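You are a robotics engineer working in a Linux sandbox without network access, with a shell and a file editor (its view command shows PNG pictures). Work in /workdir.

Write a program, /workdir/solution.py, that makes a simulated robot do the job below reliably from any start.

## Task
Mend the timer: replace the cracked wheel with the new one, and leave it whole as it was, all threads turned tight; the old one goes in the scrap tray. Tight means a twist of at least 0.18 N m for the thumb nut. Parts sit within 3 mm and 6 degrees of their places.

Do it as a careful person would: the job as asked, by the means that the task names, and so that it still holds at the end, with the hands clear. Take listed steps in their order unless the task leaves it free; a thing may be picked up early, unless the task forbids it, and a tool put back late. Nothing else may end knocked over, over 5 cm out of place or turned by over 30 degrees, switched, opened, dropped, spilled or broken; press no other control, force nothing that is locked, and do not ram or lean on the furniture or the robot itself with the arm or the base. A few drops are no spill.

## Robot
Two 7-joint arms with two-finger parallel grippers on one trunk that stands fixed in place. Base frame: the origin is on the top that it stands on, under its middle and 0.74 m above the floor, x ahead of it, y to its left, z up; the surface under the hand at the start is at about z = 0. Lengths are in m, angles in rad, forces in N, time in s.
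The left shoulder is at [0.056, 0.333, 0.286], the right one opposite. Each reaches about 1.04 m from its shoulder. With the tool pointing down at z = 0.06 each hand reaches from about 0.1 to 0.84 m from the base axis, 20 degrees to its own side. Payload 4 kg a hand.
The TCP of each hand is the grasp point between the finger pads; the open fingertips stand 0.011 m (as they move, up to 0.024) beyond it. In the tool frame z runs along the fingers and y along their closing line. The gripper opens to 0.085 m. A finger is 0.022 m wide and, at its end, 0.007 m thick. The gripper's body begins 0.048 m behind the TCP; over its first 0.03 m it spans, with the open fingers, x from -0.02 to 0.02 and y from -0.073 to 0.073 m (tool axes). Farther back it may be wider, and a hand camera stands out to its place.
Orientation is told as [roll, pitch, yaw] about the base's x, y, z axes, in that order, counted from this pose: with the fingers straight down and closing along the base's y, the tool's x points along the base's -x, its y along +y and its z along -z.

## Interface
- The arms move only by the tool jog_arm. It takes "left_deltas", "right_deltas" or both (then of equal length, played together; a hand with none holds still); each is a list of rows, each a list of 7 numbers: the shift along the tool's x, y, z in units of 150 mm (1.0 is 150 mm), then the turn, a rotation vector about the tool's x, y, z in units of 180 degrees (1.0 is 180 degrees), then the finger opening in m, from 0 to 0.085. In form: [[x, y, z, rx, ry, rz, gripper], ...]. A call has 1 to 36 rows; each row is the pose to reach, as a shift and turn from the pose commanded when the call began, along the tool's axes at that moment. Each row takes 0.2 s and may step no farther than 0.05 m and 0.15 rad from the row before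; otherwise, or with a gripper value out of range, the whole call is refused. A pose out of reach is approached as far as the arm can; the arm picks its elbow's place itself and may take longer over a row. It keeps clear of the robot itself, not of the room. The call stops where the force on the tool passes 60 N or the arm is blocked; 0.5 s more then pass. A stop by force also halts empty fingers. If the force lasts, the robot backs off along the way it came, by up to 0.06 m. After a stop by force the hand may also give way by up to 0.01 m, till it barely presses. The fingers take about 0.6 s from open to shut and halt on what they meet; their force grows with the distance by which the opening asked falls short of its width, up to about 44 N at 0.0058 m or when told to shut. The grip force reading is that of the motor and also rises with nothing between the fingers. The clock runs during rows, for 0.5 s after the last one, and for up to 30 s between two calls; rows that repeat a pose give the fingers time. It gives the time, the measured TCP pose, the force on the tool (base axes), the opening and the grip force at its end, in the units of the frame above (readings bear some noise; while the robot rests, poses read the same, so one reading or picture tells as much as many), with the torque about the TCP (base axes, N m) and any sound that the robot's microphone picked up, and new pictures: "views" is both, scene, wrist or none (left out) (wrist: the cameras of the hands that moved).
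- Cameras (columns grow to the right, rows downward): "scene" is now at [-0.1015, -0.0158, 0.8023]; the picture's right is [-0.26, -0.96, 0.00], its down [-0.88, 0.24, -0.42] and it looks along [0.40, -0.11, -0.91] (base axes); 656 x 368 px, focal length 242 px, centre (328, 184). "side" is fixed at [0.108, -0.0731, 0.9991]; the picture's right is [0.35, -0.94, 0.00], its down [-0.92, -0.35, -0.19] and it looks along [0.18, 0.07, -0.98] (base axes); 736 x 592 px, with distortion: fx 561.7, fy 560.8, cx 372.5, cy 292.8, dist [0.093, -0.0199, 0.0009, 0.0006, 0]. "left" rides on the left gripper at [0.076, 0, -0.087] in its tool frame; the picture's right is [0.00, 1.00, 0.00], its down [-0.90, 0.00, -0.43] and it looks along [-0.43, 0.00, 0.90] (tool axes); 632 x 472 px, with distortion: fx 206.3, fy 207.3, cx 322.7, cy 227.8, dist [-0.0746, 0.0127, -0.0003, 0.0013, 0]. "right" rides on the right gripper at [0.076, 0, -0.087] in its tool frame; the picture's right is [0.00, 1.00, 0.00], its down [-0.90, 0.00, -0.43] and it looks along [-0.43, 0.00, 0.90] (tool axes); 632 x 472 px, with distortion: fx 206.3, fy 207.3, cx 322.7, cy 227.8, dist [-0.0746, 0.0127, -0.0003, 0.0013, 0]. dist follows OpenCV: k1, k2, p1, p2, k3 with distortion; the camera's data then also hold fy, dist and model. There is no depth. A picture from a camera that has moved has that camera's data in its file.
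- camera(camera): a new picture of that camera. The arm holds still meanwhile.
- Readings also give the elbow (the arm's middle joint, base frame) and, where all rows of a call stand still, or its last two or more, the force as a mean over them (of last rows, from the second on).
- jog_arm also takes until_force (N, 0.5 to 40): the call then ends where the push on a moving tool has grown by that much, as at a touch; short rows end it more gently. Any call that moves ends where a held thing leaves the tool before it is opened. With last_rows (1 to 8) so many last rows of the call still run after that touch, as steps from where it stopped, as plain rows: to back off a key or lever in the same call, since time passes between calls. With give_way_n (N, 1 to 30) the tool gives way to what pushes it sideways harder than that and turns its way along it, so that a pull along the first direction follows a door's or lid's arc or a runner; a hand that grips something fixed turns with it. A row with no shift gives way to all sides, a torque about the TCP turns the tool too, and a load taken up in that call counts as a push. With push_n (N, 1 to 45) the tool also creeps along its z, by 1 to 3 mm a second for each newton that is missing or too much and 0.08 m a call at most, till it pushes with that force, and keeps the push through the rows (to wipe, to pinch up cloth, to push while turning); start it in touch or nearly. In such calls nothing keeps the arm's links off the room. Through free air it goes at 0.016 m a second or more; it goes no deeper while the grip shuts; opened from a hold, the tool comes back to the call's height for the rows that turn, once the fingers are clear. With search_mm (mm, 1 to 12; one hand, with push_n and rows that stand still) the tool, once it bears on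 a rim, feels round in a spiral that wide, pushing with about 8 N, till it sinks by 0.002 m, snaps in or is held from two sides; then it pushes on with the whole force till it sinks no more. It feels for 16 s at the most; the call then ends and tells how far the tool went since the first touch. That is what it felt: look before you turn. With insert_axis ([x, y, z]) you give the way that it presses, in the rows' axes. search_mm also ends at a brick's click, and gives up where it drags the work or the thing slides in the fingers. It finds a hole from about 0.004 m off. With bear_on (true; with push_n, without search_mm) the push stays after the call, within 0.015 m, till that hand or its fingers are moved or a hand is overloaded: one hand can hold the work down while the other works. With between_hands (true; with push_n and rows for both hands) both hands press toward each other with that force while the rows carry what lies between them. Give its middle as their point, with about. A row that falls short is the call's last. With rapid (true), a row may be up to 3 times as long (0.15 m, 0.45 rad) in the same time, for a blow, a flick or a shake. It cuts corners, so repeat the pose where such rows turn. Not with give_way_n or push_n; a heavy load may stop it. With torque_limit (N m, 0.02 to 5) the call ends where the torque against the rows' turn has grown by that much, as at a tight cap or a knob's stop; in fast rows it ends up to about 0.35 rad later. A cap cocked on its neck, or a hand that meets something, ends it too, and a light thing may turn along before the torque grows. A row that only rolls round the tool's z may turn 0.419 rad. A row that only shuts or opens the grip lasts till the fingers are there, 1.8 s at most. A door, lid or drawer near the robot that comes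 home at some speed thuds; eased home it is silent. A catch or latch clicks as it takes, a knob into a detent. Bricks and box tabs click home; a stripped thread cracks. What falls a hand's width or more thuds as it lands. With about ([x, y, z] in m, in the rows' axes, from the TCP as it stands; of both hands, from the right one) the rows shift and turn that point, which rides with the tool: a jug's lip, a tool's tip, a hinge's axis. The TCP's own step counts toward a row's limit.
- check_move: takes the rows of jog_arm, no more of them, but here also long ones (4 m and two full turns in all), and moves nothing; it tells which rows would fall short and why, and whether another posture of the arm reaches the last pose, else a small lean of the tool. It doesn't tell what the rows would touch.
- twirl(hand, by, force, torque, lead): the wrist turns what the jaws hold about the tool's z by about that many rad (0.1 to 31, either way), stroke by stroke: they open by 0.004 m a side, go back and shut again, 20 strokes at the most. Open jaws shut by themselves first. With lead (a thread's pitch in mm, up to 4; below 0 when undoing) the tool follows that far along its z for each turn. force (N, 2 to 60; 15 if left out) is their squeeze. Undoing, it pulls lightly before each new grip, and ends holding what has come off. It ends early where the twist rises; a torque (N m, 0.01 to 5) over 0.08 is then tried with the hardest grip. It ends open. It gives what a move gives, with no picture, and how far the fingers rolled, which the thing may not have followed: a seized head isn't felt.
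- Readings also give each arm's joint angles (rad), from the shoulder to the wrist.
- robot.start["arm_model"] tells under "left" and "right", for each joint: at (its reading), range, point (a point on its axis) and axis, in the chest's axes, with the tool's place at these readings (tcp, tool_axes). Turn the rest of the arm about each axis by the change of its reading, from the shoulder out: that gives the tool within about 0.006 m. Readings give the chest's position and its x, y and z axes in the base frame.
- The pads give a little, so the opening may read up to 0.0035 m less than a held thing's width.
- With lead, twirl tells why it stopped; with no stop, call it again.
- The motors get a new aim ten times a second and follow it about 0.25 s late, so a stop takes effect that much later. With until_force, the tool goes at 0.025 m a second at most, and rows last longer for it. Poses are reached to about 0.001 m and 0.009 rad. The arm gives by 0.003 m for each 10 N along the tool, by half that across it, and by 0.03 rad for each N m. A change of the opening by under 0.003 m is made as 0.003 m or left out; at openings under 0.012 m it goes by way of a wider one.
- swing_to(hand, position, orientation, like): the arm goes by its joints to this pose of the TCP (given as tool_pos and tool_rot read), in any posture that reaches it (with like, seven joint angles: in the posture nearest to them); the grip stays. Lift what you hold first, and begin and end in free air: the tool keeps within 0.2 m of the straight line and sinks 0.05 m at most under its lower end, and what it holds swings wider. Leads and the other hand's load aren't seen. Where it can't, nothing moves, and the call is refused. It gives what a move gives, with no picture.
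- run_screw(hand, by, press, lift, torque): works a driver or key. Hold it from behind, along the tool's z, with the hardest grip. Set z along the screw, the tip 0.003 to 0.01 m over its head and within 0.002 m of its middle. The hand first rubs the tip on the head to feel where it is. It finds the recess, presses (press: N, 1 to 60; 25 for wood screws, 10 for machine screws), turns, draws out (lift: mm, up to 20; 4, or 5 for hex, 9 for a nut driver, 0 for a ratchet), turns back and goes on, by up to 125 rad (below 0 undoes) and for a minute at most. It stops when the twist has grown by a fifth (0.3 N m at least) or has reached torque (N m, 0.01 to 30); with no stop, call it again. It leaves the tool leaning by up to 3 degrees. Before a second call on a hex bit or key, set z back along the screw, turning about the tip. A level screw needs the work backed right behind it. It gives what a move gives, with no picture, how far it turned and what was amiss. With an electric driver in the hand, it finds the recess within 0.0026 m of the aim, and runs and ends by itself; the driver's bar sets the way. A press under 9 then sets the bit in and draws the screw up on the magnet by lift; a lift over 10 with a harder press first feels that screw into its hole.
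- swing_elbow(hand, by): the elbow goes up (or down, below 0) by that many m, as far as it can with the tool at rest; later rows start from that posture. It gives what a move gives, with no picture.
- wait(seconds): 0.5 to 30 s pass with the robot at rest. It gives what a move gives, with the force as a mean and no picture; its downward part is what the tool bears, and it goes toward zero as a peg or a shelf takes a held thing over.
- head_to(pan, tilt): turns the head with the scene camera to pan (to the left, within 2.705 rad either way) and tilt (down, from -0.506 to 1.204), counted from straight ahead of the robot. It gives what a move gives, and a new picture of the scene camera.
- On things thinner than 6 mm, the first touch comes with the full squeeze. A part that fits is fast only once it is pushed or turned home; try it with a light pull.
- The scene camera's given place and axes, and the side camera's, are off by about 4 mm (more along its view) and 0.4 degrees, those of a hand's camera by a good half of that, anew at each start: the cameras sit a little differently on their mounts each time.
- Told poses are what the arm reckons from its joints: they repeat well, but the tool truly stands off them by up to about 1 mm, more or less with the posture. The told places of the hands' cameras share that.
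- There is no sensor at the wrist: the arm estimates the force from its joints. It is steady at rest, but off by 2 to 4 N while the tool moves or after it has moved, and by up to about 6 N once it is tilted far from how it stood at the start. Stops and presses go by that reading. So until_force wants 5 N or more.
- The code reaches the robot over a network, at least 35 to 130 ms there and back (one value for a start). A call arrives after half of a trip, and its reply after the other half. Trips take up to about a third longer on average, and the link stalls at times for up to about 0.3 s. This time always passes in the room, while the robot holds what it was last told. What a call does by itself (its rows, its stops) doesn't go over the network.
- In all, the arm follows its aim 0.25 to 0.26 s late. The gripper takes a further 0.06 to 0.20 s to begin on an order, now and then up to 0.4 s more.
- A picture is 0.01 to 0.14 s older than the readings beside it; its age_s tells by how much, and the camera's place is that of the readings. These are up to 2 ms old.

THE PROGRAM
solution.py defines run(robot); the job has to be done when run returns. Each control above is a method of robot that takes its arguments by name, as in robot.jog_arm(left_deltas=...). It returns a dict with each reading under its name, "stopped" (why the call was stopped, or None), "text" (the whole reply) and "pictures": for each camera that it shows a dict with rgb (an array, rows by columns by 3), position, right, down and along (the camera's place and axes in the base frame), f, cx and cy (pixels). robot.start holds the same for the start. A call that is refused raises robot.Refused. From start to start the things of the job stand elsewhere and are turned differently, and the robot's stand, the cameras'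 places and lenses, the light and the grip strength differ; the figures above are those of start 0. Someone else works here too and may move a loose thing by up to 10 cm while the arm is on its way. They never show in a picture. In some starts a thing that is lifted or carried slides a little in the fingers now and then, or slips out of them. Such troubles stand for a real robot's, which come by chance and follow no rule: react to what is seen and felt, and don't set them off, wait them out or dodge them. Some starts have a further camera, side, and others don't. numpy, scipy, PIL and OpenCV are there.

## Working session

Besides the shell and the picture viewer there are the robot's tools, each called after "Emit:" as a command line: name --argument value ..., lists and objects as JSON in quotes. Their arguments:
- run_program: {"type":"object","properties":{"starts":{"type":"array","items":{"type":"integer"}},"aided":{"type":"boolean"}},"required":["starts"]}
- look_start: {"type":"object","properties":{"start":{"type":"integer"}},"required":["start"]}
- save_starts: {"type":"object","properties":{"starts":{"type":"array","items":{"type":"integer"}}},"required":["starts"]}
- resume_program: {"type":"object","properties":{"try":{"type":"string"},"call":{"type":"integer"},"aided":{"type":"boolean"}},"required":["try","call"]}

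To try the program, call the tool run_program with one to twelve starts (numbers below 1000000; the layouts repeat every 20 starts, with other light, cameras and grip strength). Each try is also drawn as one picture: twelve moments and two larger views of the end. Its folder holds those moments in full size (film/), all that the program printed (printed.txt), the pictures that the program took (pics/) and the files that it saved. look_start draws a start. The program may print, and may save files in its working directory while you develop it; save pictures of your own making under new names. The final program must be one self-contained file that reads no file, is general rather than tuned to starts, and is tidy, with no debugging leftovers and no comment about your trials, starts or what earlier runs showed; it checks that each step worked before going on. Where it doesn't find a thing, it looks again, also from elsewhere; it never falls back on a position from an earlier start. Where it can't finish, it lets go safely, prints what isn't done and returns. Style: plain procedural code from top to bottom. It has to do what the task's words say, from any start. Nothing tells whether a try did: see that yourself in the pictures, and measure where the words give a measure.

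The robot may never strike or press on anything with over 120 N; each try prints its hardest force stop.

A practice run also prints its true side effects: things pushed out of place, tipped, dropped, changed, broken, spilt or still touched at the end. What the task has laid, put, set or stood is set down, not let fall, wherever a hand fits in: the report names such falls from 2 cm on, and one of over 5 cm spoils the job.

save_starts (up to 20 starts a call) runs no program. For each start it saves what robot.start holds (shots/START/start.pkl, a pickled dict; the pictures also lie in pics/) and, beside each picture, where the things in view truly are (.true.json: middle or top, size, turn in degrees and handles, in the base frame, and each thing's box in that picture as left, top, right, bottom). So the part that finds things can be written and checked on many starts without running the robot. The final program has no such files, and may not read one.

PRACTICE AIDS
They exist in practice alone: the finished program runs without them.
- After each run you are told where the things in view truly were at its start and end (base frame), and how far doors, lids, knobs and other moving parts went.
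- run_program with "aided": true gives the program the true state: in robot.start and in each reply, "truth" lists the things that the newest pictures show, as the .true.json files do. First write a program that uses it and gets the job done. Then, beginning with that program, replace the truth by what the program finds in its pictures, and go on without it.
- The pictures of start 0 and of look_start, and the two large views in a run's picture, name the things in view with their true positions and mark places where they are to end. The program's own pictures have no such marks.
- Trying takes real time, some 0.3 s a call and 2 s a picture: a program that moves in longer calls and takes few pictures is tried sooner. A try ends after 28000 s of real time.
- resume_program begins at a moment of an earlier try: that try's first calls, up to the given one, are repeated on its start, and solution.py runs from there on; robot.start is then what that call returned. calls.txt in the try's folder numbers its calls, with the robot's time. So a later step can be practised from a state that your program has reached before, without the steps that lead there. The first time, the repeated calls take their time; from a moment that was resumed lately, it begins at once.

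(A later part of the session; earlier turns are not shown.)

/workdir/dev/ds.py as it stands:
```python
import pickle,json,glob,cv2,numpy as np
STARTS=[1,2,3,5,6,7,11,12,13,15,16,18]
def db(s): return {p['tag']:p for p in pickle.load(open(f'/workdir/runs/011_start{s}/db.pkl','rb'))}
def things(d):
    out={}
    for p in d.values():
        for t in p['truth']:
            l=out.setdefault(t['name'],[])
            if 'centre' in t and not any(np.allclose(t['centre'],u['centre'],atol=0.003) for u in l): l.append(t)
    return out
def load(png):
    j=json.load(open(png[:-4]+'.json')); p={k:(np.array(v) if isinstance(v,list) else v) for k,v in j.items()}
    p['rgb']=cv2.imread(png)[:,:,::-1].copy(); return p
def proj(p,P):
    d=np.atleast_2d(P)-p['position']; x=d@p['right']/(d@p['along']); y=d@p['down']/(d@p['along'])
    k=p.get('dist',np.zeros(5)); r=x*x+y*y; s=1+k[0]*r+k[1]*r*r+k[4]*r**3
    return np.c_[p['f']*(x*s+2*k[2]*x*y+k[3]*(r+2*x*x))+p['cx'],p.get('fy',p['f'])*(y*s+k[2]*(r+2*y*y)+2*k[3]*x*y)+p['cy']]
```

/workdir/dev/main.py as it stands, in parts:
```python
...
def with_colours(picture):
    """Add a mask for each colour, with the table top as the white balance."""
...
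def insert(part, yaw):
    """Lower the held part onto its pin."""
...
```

```bash
cd /workdir && cat > dev/ctx <<'E'
#!/bin/bash
# ctx run n before after : context round the n-th trouble
f=/workdir/runs/$1/log.txt; l=$(grep -n '!!!!!' $f | sed -n ${2}p | cut -d: -f1)
sed -n $((l-$3)),$((l+$4))p $f | grep -v "gear\|mark \|line_up" | sed 's/ Mz [-0-9.]*//; s/stopped in row/row/; s/(right hand)//' | cut -c1-${5:-190}
E
chmod +x dev/ctx; dev/ctx 015_start17 1 14 10 260; echo ------; dev/ctx 015_start14 1 16 22 260
```

```text
#344 jog_ r3 t751.7 [0.2899, 0.0196, 0.11] [0.004, -0.002, 1.206] F[-1.1, 0.1, -2.0] w 0.0386 q[ 1.4  0.6  1.9 -2.5] 
        TRUE thumb nut ([0.29, 0.179, 0.061], -179.0, 0)
#345 jog_ r10 t754.3 [0.2907, 0.0199, 0.1098] [-0.004, -0.002, 0.005] F[1.6, 1.0, 1.4] w 0.085 q[ 1.8  1.1  1.9 -3.1] 
#346 camera
#347 jog_ r12 t755.3 [0.2908, 0.019, 0.1097] [-0.003, -0.004, -0.066] F[-1.1, 0.9, 0.7] w 0.085 q[ 1.8  1.3  1.9 -3.1]  >>right hand out of reach, approached as far as the arm can: row 1 (row 1: the arm would meet the robot's body; short by 0.0 m and 0.052 rad
#348 jog_ r23 t756.0 [0.2907, 0.0191, 0.1098] [-0.003, -0.002, -0.066] F[-1.2, 0.9, 0.8] w 0.085 q[ 1.8  1.3  1.9 -3.1]  >>right hand out of reach, approached as far as the arm can: row 1 (row 1: the arm would meet the robot's body; short by 0.0 m and 0.14 rad
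#349 camera
    ring [0.2884 0.0187 0.0702] r 12.56 of 12.55 misfit 0.1
    ring [0.2883 0.0188 0.0702] r 12.56 of 12.55 misfit 0.09
    ring [0.2898 0.0187 0.0678] r 12.79 of 12.55 misfit 0.11
    ring [0.2896 0.0187 0.0678] r 12.78 of 12.55 misfit 0.09
    measured right nut [0.2897 0.0187 0.0539] 90.4
    ===== press the knob on
#350 jog_ r9 t757.7 [0.3432, 0.0472, 0.2319] [0.003, 0.001, -0.031] F[-0.9, 0.8, 0.4] w 0.085 q[ 1.6  1.3  1.6 -3.1]  >>right hand out of reach, approached as far as the arm can: row 5 (row 5: joint 6, 7 at its end (1 is at the shoulder); short by 0.011 m and 
    !!!!! the right arm does not reach
    ===== press the knob on
#351 jog_ r5 t758.4 [0.3482, 0.0473, 0.2423] [0.003, 0.003, -0.024] F[-1.2, 0.8, -0.3] w 0.085 q[ 1.6  1.3  1.5 -3.1]  >>right hand out of reach, approached as far as the arm can: row 1 (row 1: joint 6, 7 at its end (1 is at the shoulder); short by 0.014 m and
    !!!!! the right arm does not reach
#352 jog_ r3 t759.1 [0.3482, 0.0461, 0.252] [0.014, -0.005, -0.016] F[-1.6, 1.3, -0.9] w 0.085 q[ 1.6  1.2  1.5 -3.1]  >>right hand out of reach, approached as far as the arm can: row 1 (row 1: joint 6, 7 at its end (1 is at the shoulder); short by 0.02 m and 
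#353 jog_ r3 t759.9 [0.3483, 0.0451, 0.2601] [0.012, -0.005, -0.014] F[-1.1, 1.0, -0.2] w 0.085 q[ 1.6  1.2  1.5 -3.1]  >>right hand out of reach, approached as far as the arm can: row 1 (row 1: joint 6, 7 at its end (1 is at the shoulder); short by 0.018 m an
#354 jog_ r3 t760.6 [0.3483, 0.0433, 0.2708] [0.014, -0.005, -0.005] F[-1.7, 1.3, -1.1] w 0.085 q[ 1.6  1.2  1.5 -3.1]  >>right hand out of reach, approached as far as the arm can: row 1 (row 1: joint 6, 7 at its end (1 is at the shoulder); short by 0.013 m an
    ===== press the knob on
#355 jog_ r4 t761.4 [0.3502, 0.0433, 0.2737] [0.014, -0.005, 0.004] F[-2.2, 1.8, -1.8] w 0.085 q[ 1.6  1.2  1.5 -3.1]  >>right hand out of reach, approached as far as the arm can: row 1 (row 1: joint 6, 7 at its end (1 is at the shoulder); short by 0.018 m and
    !!!!! the right arm does not reach
#356 jog_ r2 t762.1 [0.35, 0.0417, 0.2815] [0.012, -0.007, 0.004] F[-1.3, 0.9, -0.5] w 0.085 q[ 1.6  1.2  1.5 -3.1]  >>right hand out of reach, approached as far as the arm can: row 1 (row 1: joint 6, 7 at its end (1 is at the shoulder); short by 0.02 m and 0.
------
    ring [ 0.2308 -0.0701  0.0172] r 11.92 of 12.55 misfit 0.08
    ring [ 0.2296 -0.0707  0.0141] r 12.58 of 12.55 misfit 0.06
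    ring [ 0.2296 -0.0701  0.0141] r 12.12 of 12.55 misfit 0.08
    measured right nut [ 0.2296 -0.0704  0.0001] 0.0
    grip_yaw -45.0 lack 0.0 mast 0.18459298763845064
#295 jog_ r17 t644.7 [0.2299, -0.0707, 0.1103] [-0.001, 0.0, -0.785] F[-0.6, -1.3, 0.7] w 0.0375 q[0.5 0.4 2.2 0.9] 
#296 jog_ r1 t645.5 [0.23, -0.0702, 0.1107] [-0.002, 0.0, -0.784] F[-0.9, -0.3, -0.6] w 0.0375 q[0.5 0.4 2.2 0.9] 
#297 jog_ r16 t649.3 [0.2296, -0.0704, 0.0336] [-0.002, 0.0, -0.784] F[-0.9, -1.3, 1.4] w 0.0375 q[0.7 0.6 2.3 0.7] until_force
        TRUE thumb nut ([0.199, 0.006, 0.007], 108.0, 0)
#298 jog_ r1 t650.1 [0.2297, -0.0702, 0.0317] [-0.002, 0.0, -0.784] F[-0.9, 0.1, 0.4] w 0.0375 q[0.7 0.6 2.3 0.7] 
#299 jog_ r1 t650.9 [0.2301, -0.0704, 0.0288] [-0.002, -0.002, -0.784] F[-1.1, -0.9, 1.0] w 0.0375 q[0.7 0.6 2.3 0.7] 
#300 jog_ r1 t651.8 [0.2293, -0.0702, 0.0274] [-0.002, -0.002, -0.784] F[-0.1, -0.2, 0.2] w 0.0375 q[0.7 0.6 2.3 0.6] 
#301 jog_ r1 t653.0 [0.2293, -0.0703, 0.0273] [-0.002, -0.002, -0.784] F[-0.1, -0.2, 0.2] w 0.0 q[0.7 0.6 2.3 0.6] 
    !!!!! the fingers did not close on the right nut
#302 jog_ r1 t654.0 [0.2293, -0.0703, 0.0273] [-0.002, -0.002, -0.784] F[-0.1, -0.2, 0.2] w 0.012 q[0.7 0.6 2.3 0.6] 
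#303 jog_ r7 t656.0 [0.2298, -0.07, 0.1104] [0.0, -0.002, -0.784] F[-0.6, -2.8, -1.0] w 0.012 q[0.5 0.4 2.2 0.9] 
    ===== screw the right nut on
#304 jog_ r9 t658.4 [0.3059, -0.038, 0.3197] [-0.006, -0.004, 0.002] F[-0.2, -1.8, -0.1] w 0.0853 q[0.1 0.3 1.6 1.9] 
#305 camera
#306 jog_ r10 t661.2 [0.1973, 0.0069, 0.1099] [-0.001, -0.002, 0.0] F[-1.5, -2.7, -0.3] w 0.0853 q[0.6 0.6 2.  1.3] 
#307 camera
#308 jog_ r12 t664.4 [0.1978, 0.0075, 0.1104] [-0.003, -0.005, -1.571] F[-0.7, -0.6, -0.7] w 0.0853 q[0.9 0.5 2.  0.1] 
#309 jog_ r13 t667.6 [0.198, 0.007, 0.1099] [0.0, 0.002, -3.138] F[-0.6, -1.6, -0.9] w 0.0853 q[ 1.2  0.4  2.1 -1.2] 
#310 camera
    rough [0.198  0.006  0.0032] [np.float32(0.0), np.float32(0.0)]
    ring [0.1966 0.0061 0.0172] r 12.28 of 12.55 misfit 0.1
    ring [0.1992 0.0068 0.0172] r 12.0 of 12.55 misfit 0.08
    ring [0.1979 0.0061 0.014 ] r 12.49 of 12.55 misfit 0.1
    ring [0.1979 0.0068 0.014 ] r 12.21 of 12.55 misfit 0.08
    measured right nut [0.1979 0.0065 0.    ] 0.0
    grip_yaw -15.0 lack 0.0005000000819563866 mast 0.15380054230554235
#311 jog_ r21 t672.5 [0.1977, 0.0068, 0.1098] [0.0, 0.0, -0.26] F[-1.1, -0.8, -0.6] w 0.038 q[0.6 0.6 2.  1.1] 
#312 jog_ r1 t673.4 [0.1977, 0.0067, 0.1098] [0.0, -0.002, -0.264] F[-1.1, -0.9, -0.6] w 0.038 q[0.6 0.6 2.  1.1] 
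#313 jog_ r16 t677.2 [0.1974, 0.0062, 0.0332] [0.0, -0.002, -0.264] F[-0.7, -1.0, 1.0] w 0.038 q[0.8 0.7 2.1 1. ] until_force
#314 jog_ r1 t678.0 [0.1981, 0.0066, 0.0309] [0.0, -0.002, -0.264] F[-1.8, -0.5, 1.9] w 0.038 q[0.8 0.7 2.1 1. ] 
```

```bash
cd /workdir && sed -i 's/s\/ Mz \[-0-9.\]\*\/\/;/s\/ Mz [-0-9.]*\/\/; s\/right hand out of reach, approached as far as the arm can\/OOR\/;/' dev/ctx; dev/ctx 015_start17 1 32 -13 330 | grep -v TRUE | head -8; grep -h "twir" runs/015_start*/log.txt | awk '{print $10,$11, $(18),$(19),$(20),$(21),$(22),$(23)}' | head -0; grep -h "twir" runs/015_start*/log.txt | sed 's/.*\] \[\(.*\)\] F.*q\[\([^]]*\)\].*rolled/\1 | \2 |/' | cut -c1-90; dev/ctx 015_start14 2 14 3 230 | grep -v TRUE
```

```text
#331 jog_ r1 t697.0 [0.2905, 0.0191, 0.0841] [0.005, 0.0, 0.702] F[-0.5, 0.4, 0.9] w 0.0374 q[0.3 1.  1.9 1.9] 
#332 jog_ r16 t701.3 [0.29, 0.0193, 0.0827] [-0.004, -0.005, 2.789] F[-1.4, 4.4, 0.5] w 0.025 q[ 1.5  0.7  1.9 -0.7] torque_limit
#333 jog_ r13 t705.6 [0.2907, 0.0196, 0.0829] [0.007, 0.002, 0.702] F[-1.2, 0.3, 0.8] w 0.0378 q[0.3 0.9 1.9 1.9] 
#334 jog_ r1 t706.4 [0.2904, 0.0194, 0.0829] [0.005, 0.004, 0.7] F[-1.3, 0.2, 0.6] w 0.0378 q[0.3 0.9 1.9 1.9] 
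#335 jog_ r16 t711.2 [0.2908, 0.0191, 0.0817] [-0.004, -0.003, 2.796] F[-0.1, 1.4, 0.5] w 0.0257 q[ 1.4  0.6  1.9 -0.9] torque_limit
#336 jog_ r13 t716.1 [0.2896, 0.019, 0.0822] [0.004, 0.0, 0.704] F[-0.6, -0.5, 0.0] w 0.0374 q[0.3 0.9 1.9 2. ] 
#337 jog_ r1 t716.9 [0.2903, 0.0192, 0.0826] [0.005, 0.0, 0.704] F[-0.7, -0.5, -0.2] w 0.0374 q[0.3 0.9 1.9 2. ] 
#338 jog_ r16 t721.2 [0.2904, 0.0193, 0.0812] [-0.005, -0.005, 2.791] F[-0.4, 4.0, 0.2] w 0.0261 q[ 1.5  0.6  1.9 -0.8] torque_limit
-0.002, 0.002, 3.028 |  1.1  0.8  1.4 -1.3 |: 4.73  >>strokes: 4
0.0, 0.005, 3.094 |  1.1  0.6  1.9 -0.9 |: 8.779  >>strokes: 5
0.0, -0.011, 2.915 |  1.3  0.9  1.3 -1.4 |: 8.796  >>strokes: 5
0.002, -0.003, 2.817 |  1.2  0.6  1.9 -1.4 |: 8.779  >>strokes: 5
0.003, 0.002, -2.7 |  1.1  0.8  1.4 -0.8 |: 4.224  >>strokes: 4
-0.002, -0.002, 1.574 |  1.3  0.6  1.9 -2.2 |: 3.892  >>strokes: 3
0.0, -0.01, -1.984 |  1.2  1.   1.1 -0.3 |: 4.608  >>strokes: 4
-0.004, -0.007, -2.955 |  1.2  0.7  1.7 -1.1 |: 8.412  >>strokes: 5
-0.003, -0.005, -1.869 |  0.9  0.9  1.4 -0.2 |: 0.367  >>strokes: 2
0.004, -0.002, 1.206 |  1.4  0.6  1.9 -2.4 |: 4.136  >>strokes: 3
-0.002, -0.002, 2.946 |  1.2  0.8  1.4 -1.3 |: 8.779  >>strokes: 5
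0.0, -0.004, -2.76 |  1.   0.6  1.9 -0.6 |: 8.343  >>strokes: 5
0.008, -0.004, 2.979 |  1.2  0.8  1.4 -1.3 |: 8.762  >>strokes: 5
-0.002, 0.011, 2.759 |  1.1  0.6  1.9 -1.2 |: 8.779  >>strokes: 5
0.0, 0.003, 2.826 |  1.2  0.9  1.2 -1.5 |: 8.796  >>strokes: 5
0.0, 0.002, 2.802 |  1.1  0.6  1.8 -1.3 |: 8.779  >>strokes: 5
-0.002, 0.0, -1.861 |  1.   0.7  1.6 -0.2 |: 8.517  >>strokes: 6
0.001, 0.0, -2.906 |  0.9  0.5  2.1 -0.9 |: 8.395  >>strokes: 5
-0.002, 0.0, -2.246 |  1.   0.8  1.4 -0.4 |: 4.939  >>strokes: 4
0.007, 0.005, -2.964 |  1.   0.6  1.9 -0.8 |: 8.343  >>strokes: 5
0.005, -0.009, 3.044 |  1.1  0.8  1.4 -1.2 |: 8.762  >>strokes: 5
0.004, -0.004, 2.904 |  1.1  0.6  1.9 -1.1 |: 8.779  >>strokes: 5
#354 jog_ r1 t777.3 [0.2877, 0.0203, 0.0818] [0.003, 0.007, -1.4] F[0.8, -1.4, 0.3] w 0.0375 q[0.6 0.7 1.9 0.2] 
#355 twir r0 t796.2 [0.2888, 0.02, 0.0804] [-0.002, -0.002, 1.574] F[-0.2, -1.8, -1.0] w 0.0385 q[ 1.3  0.6  1.9 -2.2] hand by force torque lead STOP the twist at the wrist rose to the torque asked for >>fingers rolled: 3.892  >>s
#356 jog_ r3 t797.4 [0.2891, 0.0195, 0.1102] [-0.002, -0.003, 1.574] F[-1.6, -1.0, -0.7] w 0.0387 q[ 1.3  0.5  1.9 -2.2] 
#357 jog_ r13 t800.7 [0.288, 0.0192, 0.1095] [-0.003, 0.0, 0.005] F[0.4, -1.6, -0.7] w 0.0853 q[ 1.8  1.1  1.9 -3.1] 
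#358 camera
#359 jog_ r12 t801.7 [0.2884, 0.0194, 0.109] [-0.003, 0.0, -0.052] F[0.6, -0.6, -1.2] w 0.0853 q[ 1.8  1.2  1.9 -3.1]  >>OOR: row 1 (row 1: the arm would meet the robot's body; short by 0.0 m and 0.07 rad)
#360 jog_ r24 t802.5 [0.2883, 0.0195, 0.1092] [-0.002, 0.0, -0.051] F[0.6, -0.7, -1.1] w 0.0853 q[ 1.8  1.2  1.9 -3.1]  >>OOR: row 1 (row 1: the arm would meet the robot's body; short by 0.0 m and 0.14 rad)
#361 camera
    ring [0.2872 0.0192 0.0702] r 12.49 of 12.55 misfit 0.07
    ring [0.2873 0.0195 0.0702] r 12.47 of 12.55 misfit 0.08
    ring [0.294  0.0192 0.0589] r 13.6 of 12.55 misfit 0.08
    ring [0.2941 0.0192 0.0589] r 13.58 of 12.55 misfit 0.08
    measured right nut [0.2939 0.0192 0.0451] 89.9
    !!!!! the right nut is not seen on its stud
#362 jog_ r8 t803.5 [0.2878, 0.0192, 0.1321] [-0.002, -0.002, -0.051] F[-0.4, -0.5, -1.2] w 0.0853 q[ 1.8  1.2  1.9 -3.1]  >>OOR: row 1 (row 1: the arm would meet the robot's body; short by 0.006 m and 0.0 rad)
#363 jog_ r7 t805.3 [0.2886, 0.0171, 0.2908] [0.005, 0.005, -0.051] F[-0.4, -1.5, 0.0] w 0.0853 q[ 1.7  1.1  1.6 -3.1]  >>OOR: row 6 (row 6: joint 6, 7 at its end (1 is at the shoulder); short by 0.01 m and 0.0 rad)
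#364 jog_ r2 t806.1 [0.2884, 0.0154, 0.3005] [0.007, -0.004, -0.042] F[0.5, -2.0, -0.9] w 0.0853 q[ 1.7  1.1  1.6 -3.1]  >>OOR: row 1 (row 1: joint 6, 7 at its end (1 is at the shoulder); short by 0.011 m and 0.0 rad)
```

```bash
cd /workdir && dev/ctx 015_start13 2 32 0 150 | grep -v "^#.*jog"; echo ----15; dev/ctx 015_start15 1 8 30 150 | grep -v "^#.*jog"; echo ---7;  dev/ctx 015_start7 1 6 150 150 | grep -v "^#.*jog\|^#.*camera"; for s in 13 15 7; do ls runs/015_start$s/pics | grep png | tail -8 | tr '\n' ' '; echo; done
```

```text
    rough [ 0.1945 -0.0207 -0.012 ] [np.float32(0.0), np.float32(71.6)]
    ring [ 0.1937 -0.0194  0.009 ] r 18.24 of 17.1 misfit 0.1
    ring [ 0.1924 -0.0196  0.009 ] r 17.07 of 17.1 misfit 0.39
    grip_yaw -60.0 lack 0.0005000000819563866 mast 0.10484637292025711
        TRUE winding knob ([0.192, -0.017, 0.011], -144.0, 0)
        TRUE winding knob ([0.192, -0.017, 0.129], -144.0, 0)
        TRUE winding knob ([0.296, -0.01, 0.129], -84.0, 1)
        TRUE winding knob ([0.295, -0.009, 0.019], -84.0, 1)
        TRUE winding knob ([0.296, -0.009, 0.011], -84.0, 1)
        TRUE winding knob ([0.296, -0.009, 0.011], -84.0, 0)
    put down at 0.0
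        TRUE winding knob ([0.295, -0.009, 0.011], -84.0, 0)
#377 camera
#379 camera
#382 camera
    rough [ 0.301  -0.0113 -0.0155] [np.float32(180.0), np.float32(71.6)]
    ring [ 0.3013 -0.0101  0.0055] r 18.45 of 17.1 misfit 0.08
    ring [ 0.2979 -0.0104  0.0055] r 17.13 of 17.1 misfit 0.42
    !!!!! the knob does not lie flat
----15
#364 camera
#366 camera
#368 camera
#371 camera
    !!!!! the knob is not where it was seen
    ===== press the knob on
#374 camera
#376 camera
#379 camera
    rough [ 0.1647  0.0196 -0.0128] [np.float32(0.0), np.float32(71.6)]
    ring [0.1635 0.0209 0.0082] r 18.25 of 17.1 misfit 0.1
    ring [0.161  0.0213 0.0082] r 17.71 of 17.1 misfit 0.31
    ring [0.1622 0.021  0.0112] r 17.96 of 17.1 misfit 0.1
    ring [0.162  0.0215 0.0112] r 17.64 of 17.1 misfit 0.28
    measured knob [ 0.1621  0.0212 -0.0095] 35.8
    grip_yaw -45.0 lack 0.0 mast 0.076936083284944
        TRUE winding knob ([0.161, 0.022, 0.011], -146.0, 0)
        TRUE winding knob ([0.161, 0.022, 0.129], -146.0, 0)
        TRUE winding knob ([0.239, 0.02, 0.129], -101.0, 0)
        TRUE winding knob ([0.238, 0.02, 0.019], -101.0, 0)
        TRUE winding knob ([0.238, 0.02, 0.011], -101.0, 0)
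    put down at 0.0
---7
        TRUE winding knob ([0.423, 0.023, 0.011], -145.0, 0)
        TRUE winding knob ([0.424, 0.023, 0.129], -145.0, 0)
        TRUE winding knob ([0.509, 0.08, 0.02], -114.0, 34)
    !!!!! the knob slipped out of the fingers
        TRUE winding knob ([0.507, 0.066, 0.011], -83.0, 0)
    ===== press the knob on
    rough [ 0.5115  0.0653 -0.0098] [np.float32(0.0), np.float32(90.0)]
    ring [0.5093 0.0662 0.0112] r 18.06 of 17.1 misfit 0.15
    ring [0.5088 0.066  0.0112] r 16.89 of 17.1 misfit 0.33
    ring [0.5091 0.0662 0.0118] r 18.0 of 17.1 misfit 0.16
    ring [0.5091 0.066  0.0118] r 16.81 of 17.1 misfit 0.35
    measured knob [ 0.5091  0.0661 -0.0092] -45.0
    grip_yaw 0.0 lack 0.07427439838647842 mast 0.414898871650542
        TRUE winding knob ([0.507, 0.067, 0.011], -83.0, 0)
        TRUE winding knob ([0.507, 0.066, 0.13], -83.0, 0)
        TRUE winding knob ([0.348, -0.06, 0.129], -83.0, 0)
        TRUE winding knob ([0.348, -0.06, 0.019], -83.0, 0)
        TRUE winding knob ([0.348, -0.06, 0.011], -83.0, 0)
        TRUE winding knob ([0.348, -0.059, 0.011], -83.0, 0)
    put down at 9.99999999999994e-05
        TRUE winding knob ([0.348, -0.06, 0.011], -83.0, 0)
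    rough [ 0.3527 -0.0613 -0.014 ] [np.float32(0.0), np.float32(71.6)]
    ring [ 0.353  -0.0597  0.007 ] r 18.4 of 17.1 misfit 0.11
    ring [ 0.3496 -0.0598  0.007 ] r 17.05 of 17.1 misfit 0.33
    !!!!! the knob does not lie flat
#396 swin r0 t933.0 [0.4198, -0.1504, 0.3298] [-0.002, 0.002, -0.003] F[1.5, -0.9, -2.5] w 0.0847 q[0.2 0.3 1.5 2.6] hand position orientation like
    ===== press the knob on
    rough [ 0.3523 -0.0612 -0.0114] [np.float32(153.4), np.float32(71.6)]
    ring [ 0.3514 -0.0601  0.0096] r 18.25 of 17.1 misfit 0.12
    ring [ 0.3502 -0.0594  0.0096] r 17.67 of 17.1 misfit 0.33
    ring [ 0.3508 -0.0601  0.011 ] r 18.1 of 17.1 misfit 0.14
    ring [ 0.3507 -0.0594  0.011 ] r 17.6 of 17.1 misfit 0.35
    measured knob [ 0.3508 -0.0597 -0.01  ] 112.5
    grip_yaw -120.0 lack 0.0 mast 0.3059396707862786
        TRUE winding knob ([0.35, -0.061, 0.011], -83.0, 0)
        TRUE winding knob ([0.35, -0.061, 0.13], -83.0, 0)
        TRUE winding knob ([0.252, 0.301, 0.129], 37.0, 0)
        TRUE winding knob ([0.252, 0.301, 0.02], 37.0, 0)
        TRUE winding knob ([0.252, 0.301, 0.011], 37.0, 0)
    put down at -0.0001999999999999988
    rough [ 0.251   0.3012 -0.0008] [np.float32(0.0), np.float32(0.0)]
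    ring [0.2507 0.3004 0.0202] r 17.15 of 17.1 misfit 0.15
    ring [0.2514 0.301  0.0202] r 17.35 of 17.1 misfit 0.09
    ring [0.251  0.3004 0.0194] r 17.23 of 17.1 misfit 0.15
    ring [0.2511 0.301  0.0194] r 17.43 of 17.1 misfit 0.09
    measured knob [ 0.251   0.3007 -0.0016] 0.0
    grip_yaw 0.0 lack 0.0 mast 0.36344651808043477
        TRUE winding knob ([0.252, 0.301, 0.011], 36.0, 0)
        TRUE winding knob ([0.252, 0.301, 0.094], 36.0, 0)
        TRUE winding knob ([0.336, 0.099, 0.103], 36.0, 0)
        TRUE winding knob ([0.336, 0.1, 0.103], 36.0, 0)
    timer [0.2885 0.0996 0.    ] -0.49
        TRUE winding knob ([0.289, 0.099, 0.091], -29.0, 0)
        TRUE winding knob ([0.29, 0.099, 0.09], -29.0, 0)
        TRUE winding knob ([0.29, 0.1, 0.084], -29.0, 0)
        TRUE winding knob ([0.289, 0.099, 0.083], -29.0, 0)
        TRUE winding knob ([0.288, 0.099, 0.08], -29.0, 0)
        TRUE winding knob ([0.288, 0.099, 0.077], -29.0, 0)
        TRUE winding knob ([0.289, 0.1, 0.067], -29.0, 0)
        TRUE winding knob ([0.289, 0.099, 0.067], -29.0, 0)
    lowered knob [0.387  0.3083 4.2   ]
        TRUE winding knob ([0.289, 0.099, 0.067], -29.0, 1)
        TRUE winding knob ([0.289, 0.099, 0.067], -29.0, 0)
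    searched knob [ 0.287  -0.3917  4.1   ]
    !!!!! the knob did not go onto its pin
        TRUE winding knob ([0.289, 0.098, 0.091], -29.0, 1)
        TRUE winding knob ([0.432, 0.099, 0.091], 36.0, 0)
        TRUE winding knob ([0.431, 0.099, 0.016], 36.0, 0)
572_right.png 575_right.png 582_right.png 584_right.png 587_right.png 599_right.png 601_right.png 604_right.png 
538_right.png 540_right.png 543_right.png 555_right.png 558_right.png 560_right.png 562_right.png 565_right.png 
485_right.png 509_right.png 511_right.png 514_right.png 527_right.png 529_right.png 532_right.png 542_right.png 
```

```bash
cd /workdir && cat > /tmp/o3.py <<'E'
import sys; sys.path.insert(0,'/workdir/dev')
from ds import *
import main as M
ims=[]
for f in sys.argv[2:]:
    p=M.with_colours(load(f)); a=p['rgb'].astype(np.uint8).copy(); b=a.copy(); b[p[sys.argv[1]]>0]=(255,0,255)
    ims.append(cv2.resize(np.vstack([a[190:290,270:380,::-1],b[190:290,270:380,::-1]]),None,fx=2.2,fy=2.2,interpolation=cv2.INTER_CUBIC))
cv2.imwrite('v/a.png',np.hstack(ims))
E
python /tmp/o3.py black runs/015_start13/pics/{584,587}_right.png runs/015_start15/pics/{562,565}_right.png runs/015_start7/pics/{511,514}_right.png
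```

```text
(no output)
```

View /workdir/v/a.png

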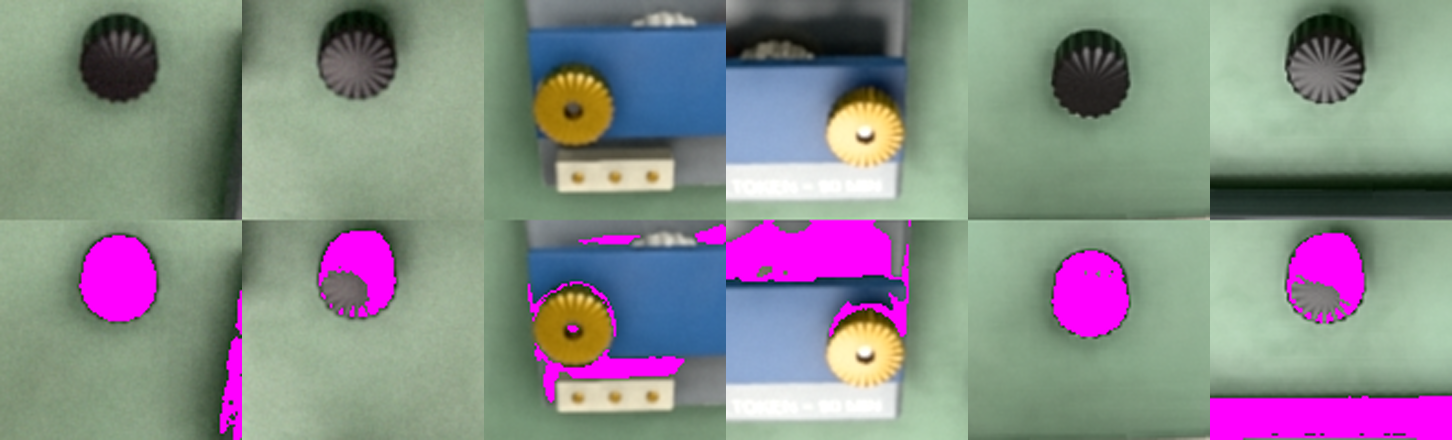

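```bash
cd /workdir && dev/ctx 015_start11 1 8 110 170 | grep -v "^#.*camera\|ring \|until_force$" | awk '!/^#/ || /STOP|OOR/' | head -50; echo ---18; dev/ctx 015_start18 1 4 40 170 | grep -v "^#.*camera" | awk '!/^#/ || /STOP|OOR/' | head -30
```

```text
        TRUE thumb nut ([0.289, 0.229, 0.073], 149.0, 0)
        TRUE thumb nut ([0.18, -0.009, 0.007], 109.0, 0)
        TRUE thumb nut ([0.289, 0.229, 0.091], 149.0, 0)
#131 jog_ r5 t311.8 [0.2491, 0.3096, 0.1106] [-0.004, -0.002, 0.011] F[-0.3, -0.1, -1.1] w 0.0 q[1.  1.2 0.8 1.6]  STOP row 5 : the held thing left the tool;
        TRUE thumb nut ([0.279, 0.272, 0.012], 31.0, 90)
        TRUE thumb nut ([0.18, -0.009, 0.007], 109.0, 0)
    !!!!! the left nut slipped out of the fingers
    ===== take the left nut off
    rough [0.2786 0.2723 0.0076] [np.float32(21.8), np.float32(26.6)]
    grip_yaw -75.0 lack 0.05849999375641346 mast 0.31762419920449014
        TRUE thumb nut ([0.279, 0.272, 0.013], 29.0, 89)
#145 jog_ r23 t336.2 [0.2776, 0.2721, 0.0526] [0.002, 0.0, -1.309] F[0.4, 0.7, -0.3] w 0.0 q[1.  1.1 1.  0.3] until_force STOP row 4 : the held thing left the tool;
        TRUE thumb nut ([0.305, 0.28, 0.013], 14.0, 90)
        TRUE thumb nut ([0.18, -0.009, 0.007], 109.0, 0)
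    !!!!! the left nut slipped out of the fingers
        TRUE thumb nut ([0.306, 0.28, 0.012], 14.0, 90)
        TRUE porch mug ([0.65, -0.4, 0.048], 50.0, 0)
    ===== take the left nut off
    rough [0.3061 0.2799 0.0085] [np.float32(14.0), np.float32(0.0)]
    measured left nut [0.3065 0.2841 0.0011] 7.0
    grip_yaw -90.0 lack 0.10717440769076347 mast 0.3858388200088201
        TRUE thumb nut ([0.307, 0.28, 0.012], 13.0, 90)
        TRUE thumb nut ([0.18, -0.009, 0.007], 109.0, 0)
#169 jog_ r7 t377.1 [0.3064, 0.2836, 0.1108] [0.0, 0.004, -1.573] F[-0.2, -0.4, 0.0] w 0.0 q[1.2 1.  0.8 0.4]  STOP row 7 : the held thing left the tool;
        TRUE thumb nut ([0.366, 0.352, 0.013], 50.0, 90)
    !!!!! the left nut slipped out of the fingers
        TRUE thumb nut ([0.38, 0.368, 0.012], 50.0, 90)
        TRUE thumb nut ([0.18, -0.009, 0.007], 109.0, 0)
#171 jog_ r8 t385.2 [0.3062, 0.2826, 0.3103] [0.005, 0.016, -1.572] F[0.6, -0.2, 0.5] w 0.0121 q[1.2 1.1 0.  0.4]  >>OOR: row 8 (row 8: joint 4, 6 at its end (1 is at the
#172 jog_ r1 t386.1 [0.3064, 0.2824, 0.3124] [0.005, 0.017, -1.572] F[0.3, 0.6, -0.2] w 0.0121 q[1.2 1.1 0.  0.4]  >>OOR: row 1 (row 1: joint 4, 6 at its end (1 is at the
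#173 jog_ r1 t386.9 [0.3062, 0.2812, 0.3131] [0.005, 0.016, -1.572] F[-0.1, 0.6, -0.1] w 0.0121 q[1.2 1.1 0.  0.4]  >>OOR: row 1 (row 1: joint 4, 6 at its end (1 is at th
    ===== take the left nut off
#178 jog_ r11 t394.7 [0.3695, 0.31, 0.172] [0.007, -0.004, 0.003] F[-0.6, 1.6, -0.2] w 0.0851 q[1.1 1.3 0.  2. ]  >>OOR: row 8 (row 8: joint 4 at its end (1 is at the sho
    !!!!! the right arm does not reach
#179 jog_ r6 t396.0 [0.3694, 0.3092, 0.1814] [0.011, -0.007, 0.003] F[0.4, 0.5, -0.1] w 0.0851 q[1.1 1.3 0.  2. ]  >>OOR: row 1 (row 1: joint 4 at its end (1 is at the sh
#180 jog_ r5 t397.3 [0.3693, 0.3077, 0.1911] [0.016, -0.009, 0.003] F[-0.5, -0.3, -0.6] w 0.0851 q[1.1 1.3 0.  2. ]  >>OOR: row 1 (row 1: joint 4 at its end (1 is at the 
#181 jog_ r5 t398.6 [0.3683, 0.3064, 0.1999] [0.019, -0.011, 0.004] F[1.1, 1.6, -0.4] w 0.0851 q[1.1 1.2 0.  2. ]  >>OOR: row 1 (row 1: joint 4 at its end (1 is at the sh
    ===== take the left nut off
#188 jog_ r16 t409.0 [0.3736, 0.3176, 0.1381] [0.005, -0.004, -0.001] F[0.7, 0.0, -0.9] w 0.0851 q[1.1 1.3 0.  2. ]  >>OOR: row 14 (row 14: joint 4 at its end (1 is at th
    !!!!! the right arm does not reach
#189 jog_ r7 t410.5 [0.3727, 0.3151, 0.156] [0.011, -0.007, -0.002] F[0.8, 1.0, 0.7] w 0.0851 q[1.1 1.3 0.  2. ]  >>OOR: row 1 (row 1: joint 4 at its end (1 is at the sho
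#190 jog_ r6 t411.8 [0.3721, 0.3134, 0.1664] [0.014, -0.009, -0.002] F[1.2, 1.0, 0.5] w 0.0851 q[1.1 1.3 0.  2. ]  >>OOR: row 1 (row 1: joint 4 at its end (1 is at the sh
#191 jog_ r6 t413.1 [0.3716, 0.3123, 0.176] [0.018, -0.01, -0.002] F[0.7, -0.1, 0.6] w 0.0851 q[1.1 1.3 0.  2. ]  >>OOR: row 1 (row 1: joint 4 at its end (1 is at the sho
    ===== take the left nut off
#198 jog_ r16 t423.5 [0.3731, 0.3171, 0.1374] [0.004, -0.002, -0.002] F[0.2, 0.9, -0.2] w 0.0851 q[1.1 1.3 0.  2. ]  >>OOR: row 14 (row 14: joint 4 at its end (1 is at th
    !!!!! the right arm does not reach
#199 jog_ r7 t425.0 [0.3726, 0.3147, 0.156] [0.01, -0.006, -0.002] F[0.6, 1.1, 0.4] w 0.0851 q[1.1 1.3 0.  2. ]  >>OOR: row 1 (row 1: joint 4 at its end (1 is at the shou
#200 jog_ r6 t426.3 [0.3719, 0.3133, 0.1664] [0.014, -0.007, -0.002] F[0.4, 0.9, -0.7] w 0.0851 q[1.1 1.3 0.  2. ]  >>OOR: row 1 (row 1: joint 4 at its end (1 is at the s
#201 jog_ r6 t427.9 [0.3714, 0.3127, 0.1753] [0.019, -0.009, -0.002] F[0.2, 0.0, 0.9] w 0.0851 q[1.1 1.3 0.  2. ]  >>OOR: row 1 (row 1: joint 4 at its end (1 is at the sh
    ===== take the left nut off
---18
        TRUE thumb nut ([0.34, 0.269, 0.089], 109.0, 1)
#134 jog_ r15 t300.1 [0.3402, 0.2698, 0.0638] [0.0, 0.005, -0.002] F[0.9, -0.2, 0.8] w 0.0 q[0.9 1.2 0.8 1.6] until_force STOP row 10 : the held thing left the tool
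        TRUE thumb nut ([0.339, 0.27, 0.007], 108.0, 0)
        TRUE thumb nut ([0.23, -0.071, 0.007], 109.0, 0)
    !!!!! the left nut slipped out of the fingers
    ===== take the left nut off
    !!!!! the left nut is not where it was seen
#146 jog_ r8 t323.3 [0.3401, 0.2687, 0.3184] [-0.028, 0.017, 3.14] F[1.4, -1.3, -0.5] w 0.0852 q[ 1.2  1.1  0.  -1.1]  >>OOR: row 8 (row 8: joint 4, 6 at its end (1 is at
#147 jog_ r1 t324.0 [0.3403, 0.2673, 0.3199] [-0.026, 0.017, 3.14] F[0.8, -0.2, 0.8] w 0.0852 q[ 1.2  1.1  0.  -1.1]  >>OOR: row 1 (row 1: joint 4, 6 at its end (1 is at 
#148 jog_ r1 t324.8 [0.3394, 0.2664, 0.3209] [-0.028, 0.009, 3.14] F[0.8, 0.1, -0.1] w 0.0852 q[ 1.2  1.1  0.  -1.1]  >>OOR: row 1 (row 1: joint 4, 6 at its end (1 is at 
    ===== take the left nut off
    rough [ 0.3428  0.268  -0.0027] [np.float32(135.0), np.float32(36.9)]
    ring [0.3407 0.2694 0.0113] r 12.62 of 12.55 misfit 0.07
    ring [0.339  0.27   0.0113] r 12.46 of 12.55 misfit 0.09
    ring [0.3399 0.2694 0.0135] r 12.48 of 12.55 misfit 0.07
    ring [0.3399 0.27   0.0135] r 12.32 of 12.55 misfit 0.09
    measured left nut [ 0.3399  0.2697 -0.0005] 175.9
    grip_yaw -45.0 lack 0.0 mast 0.3992627112034517
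```

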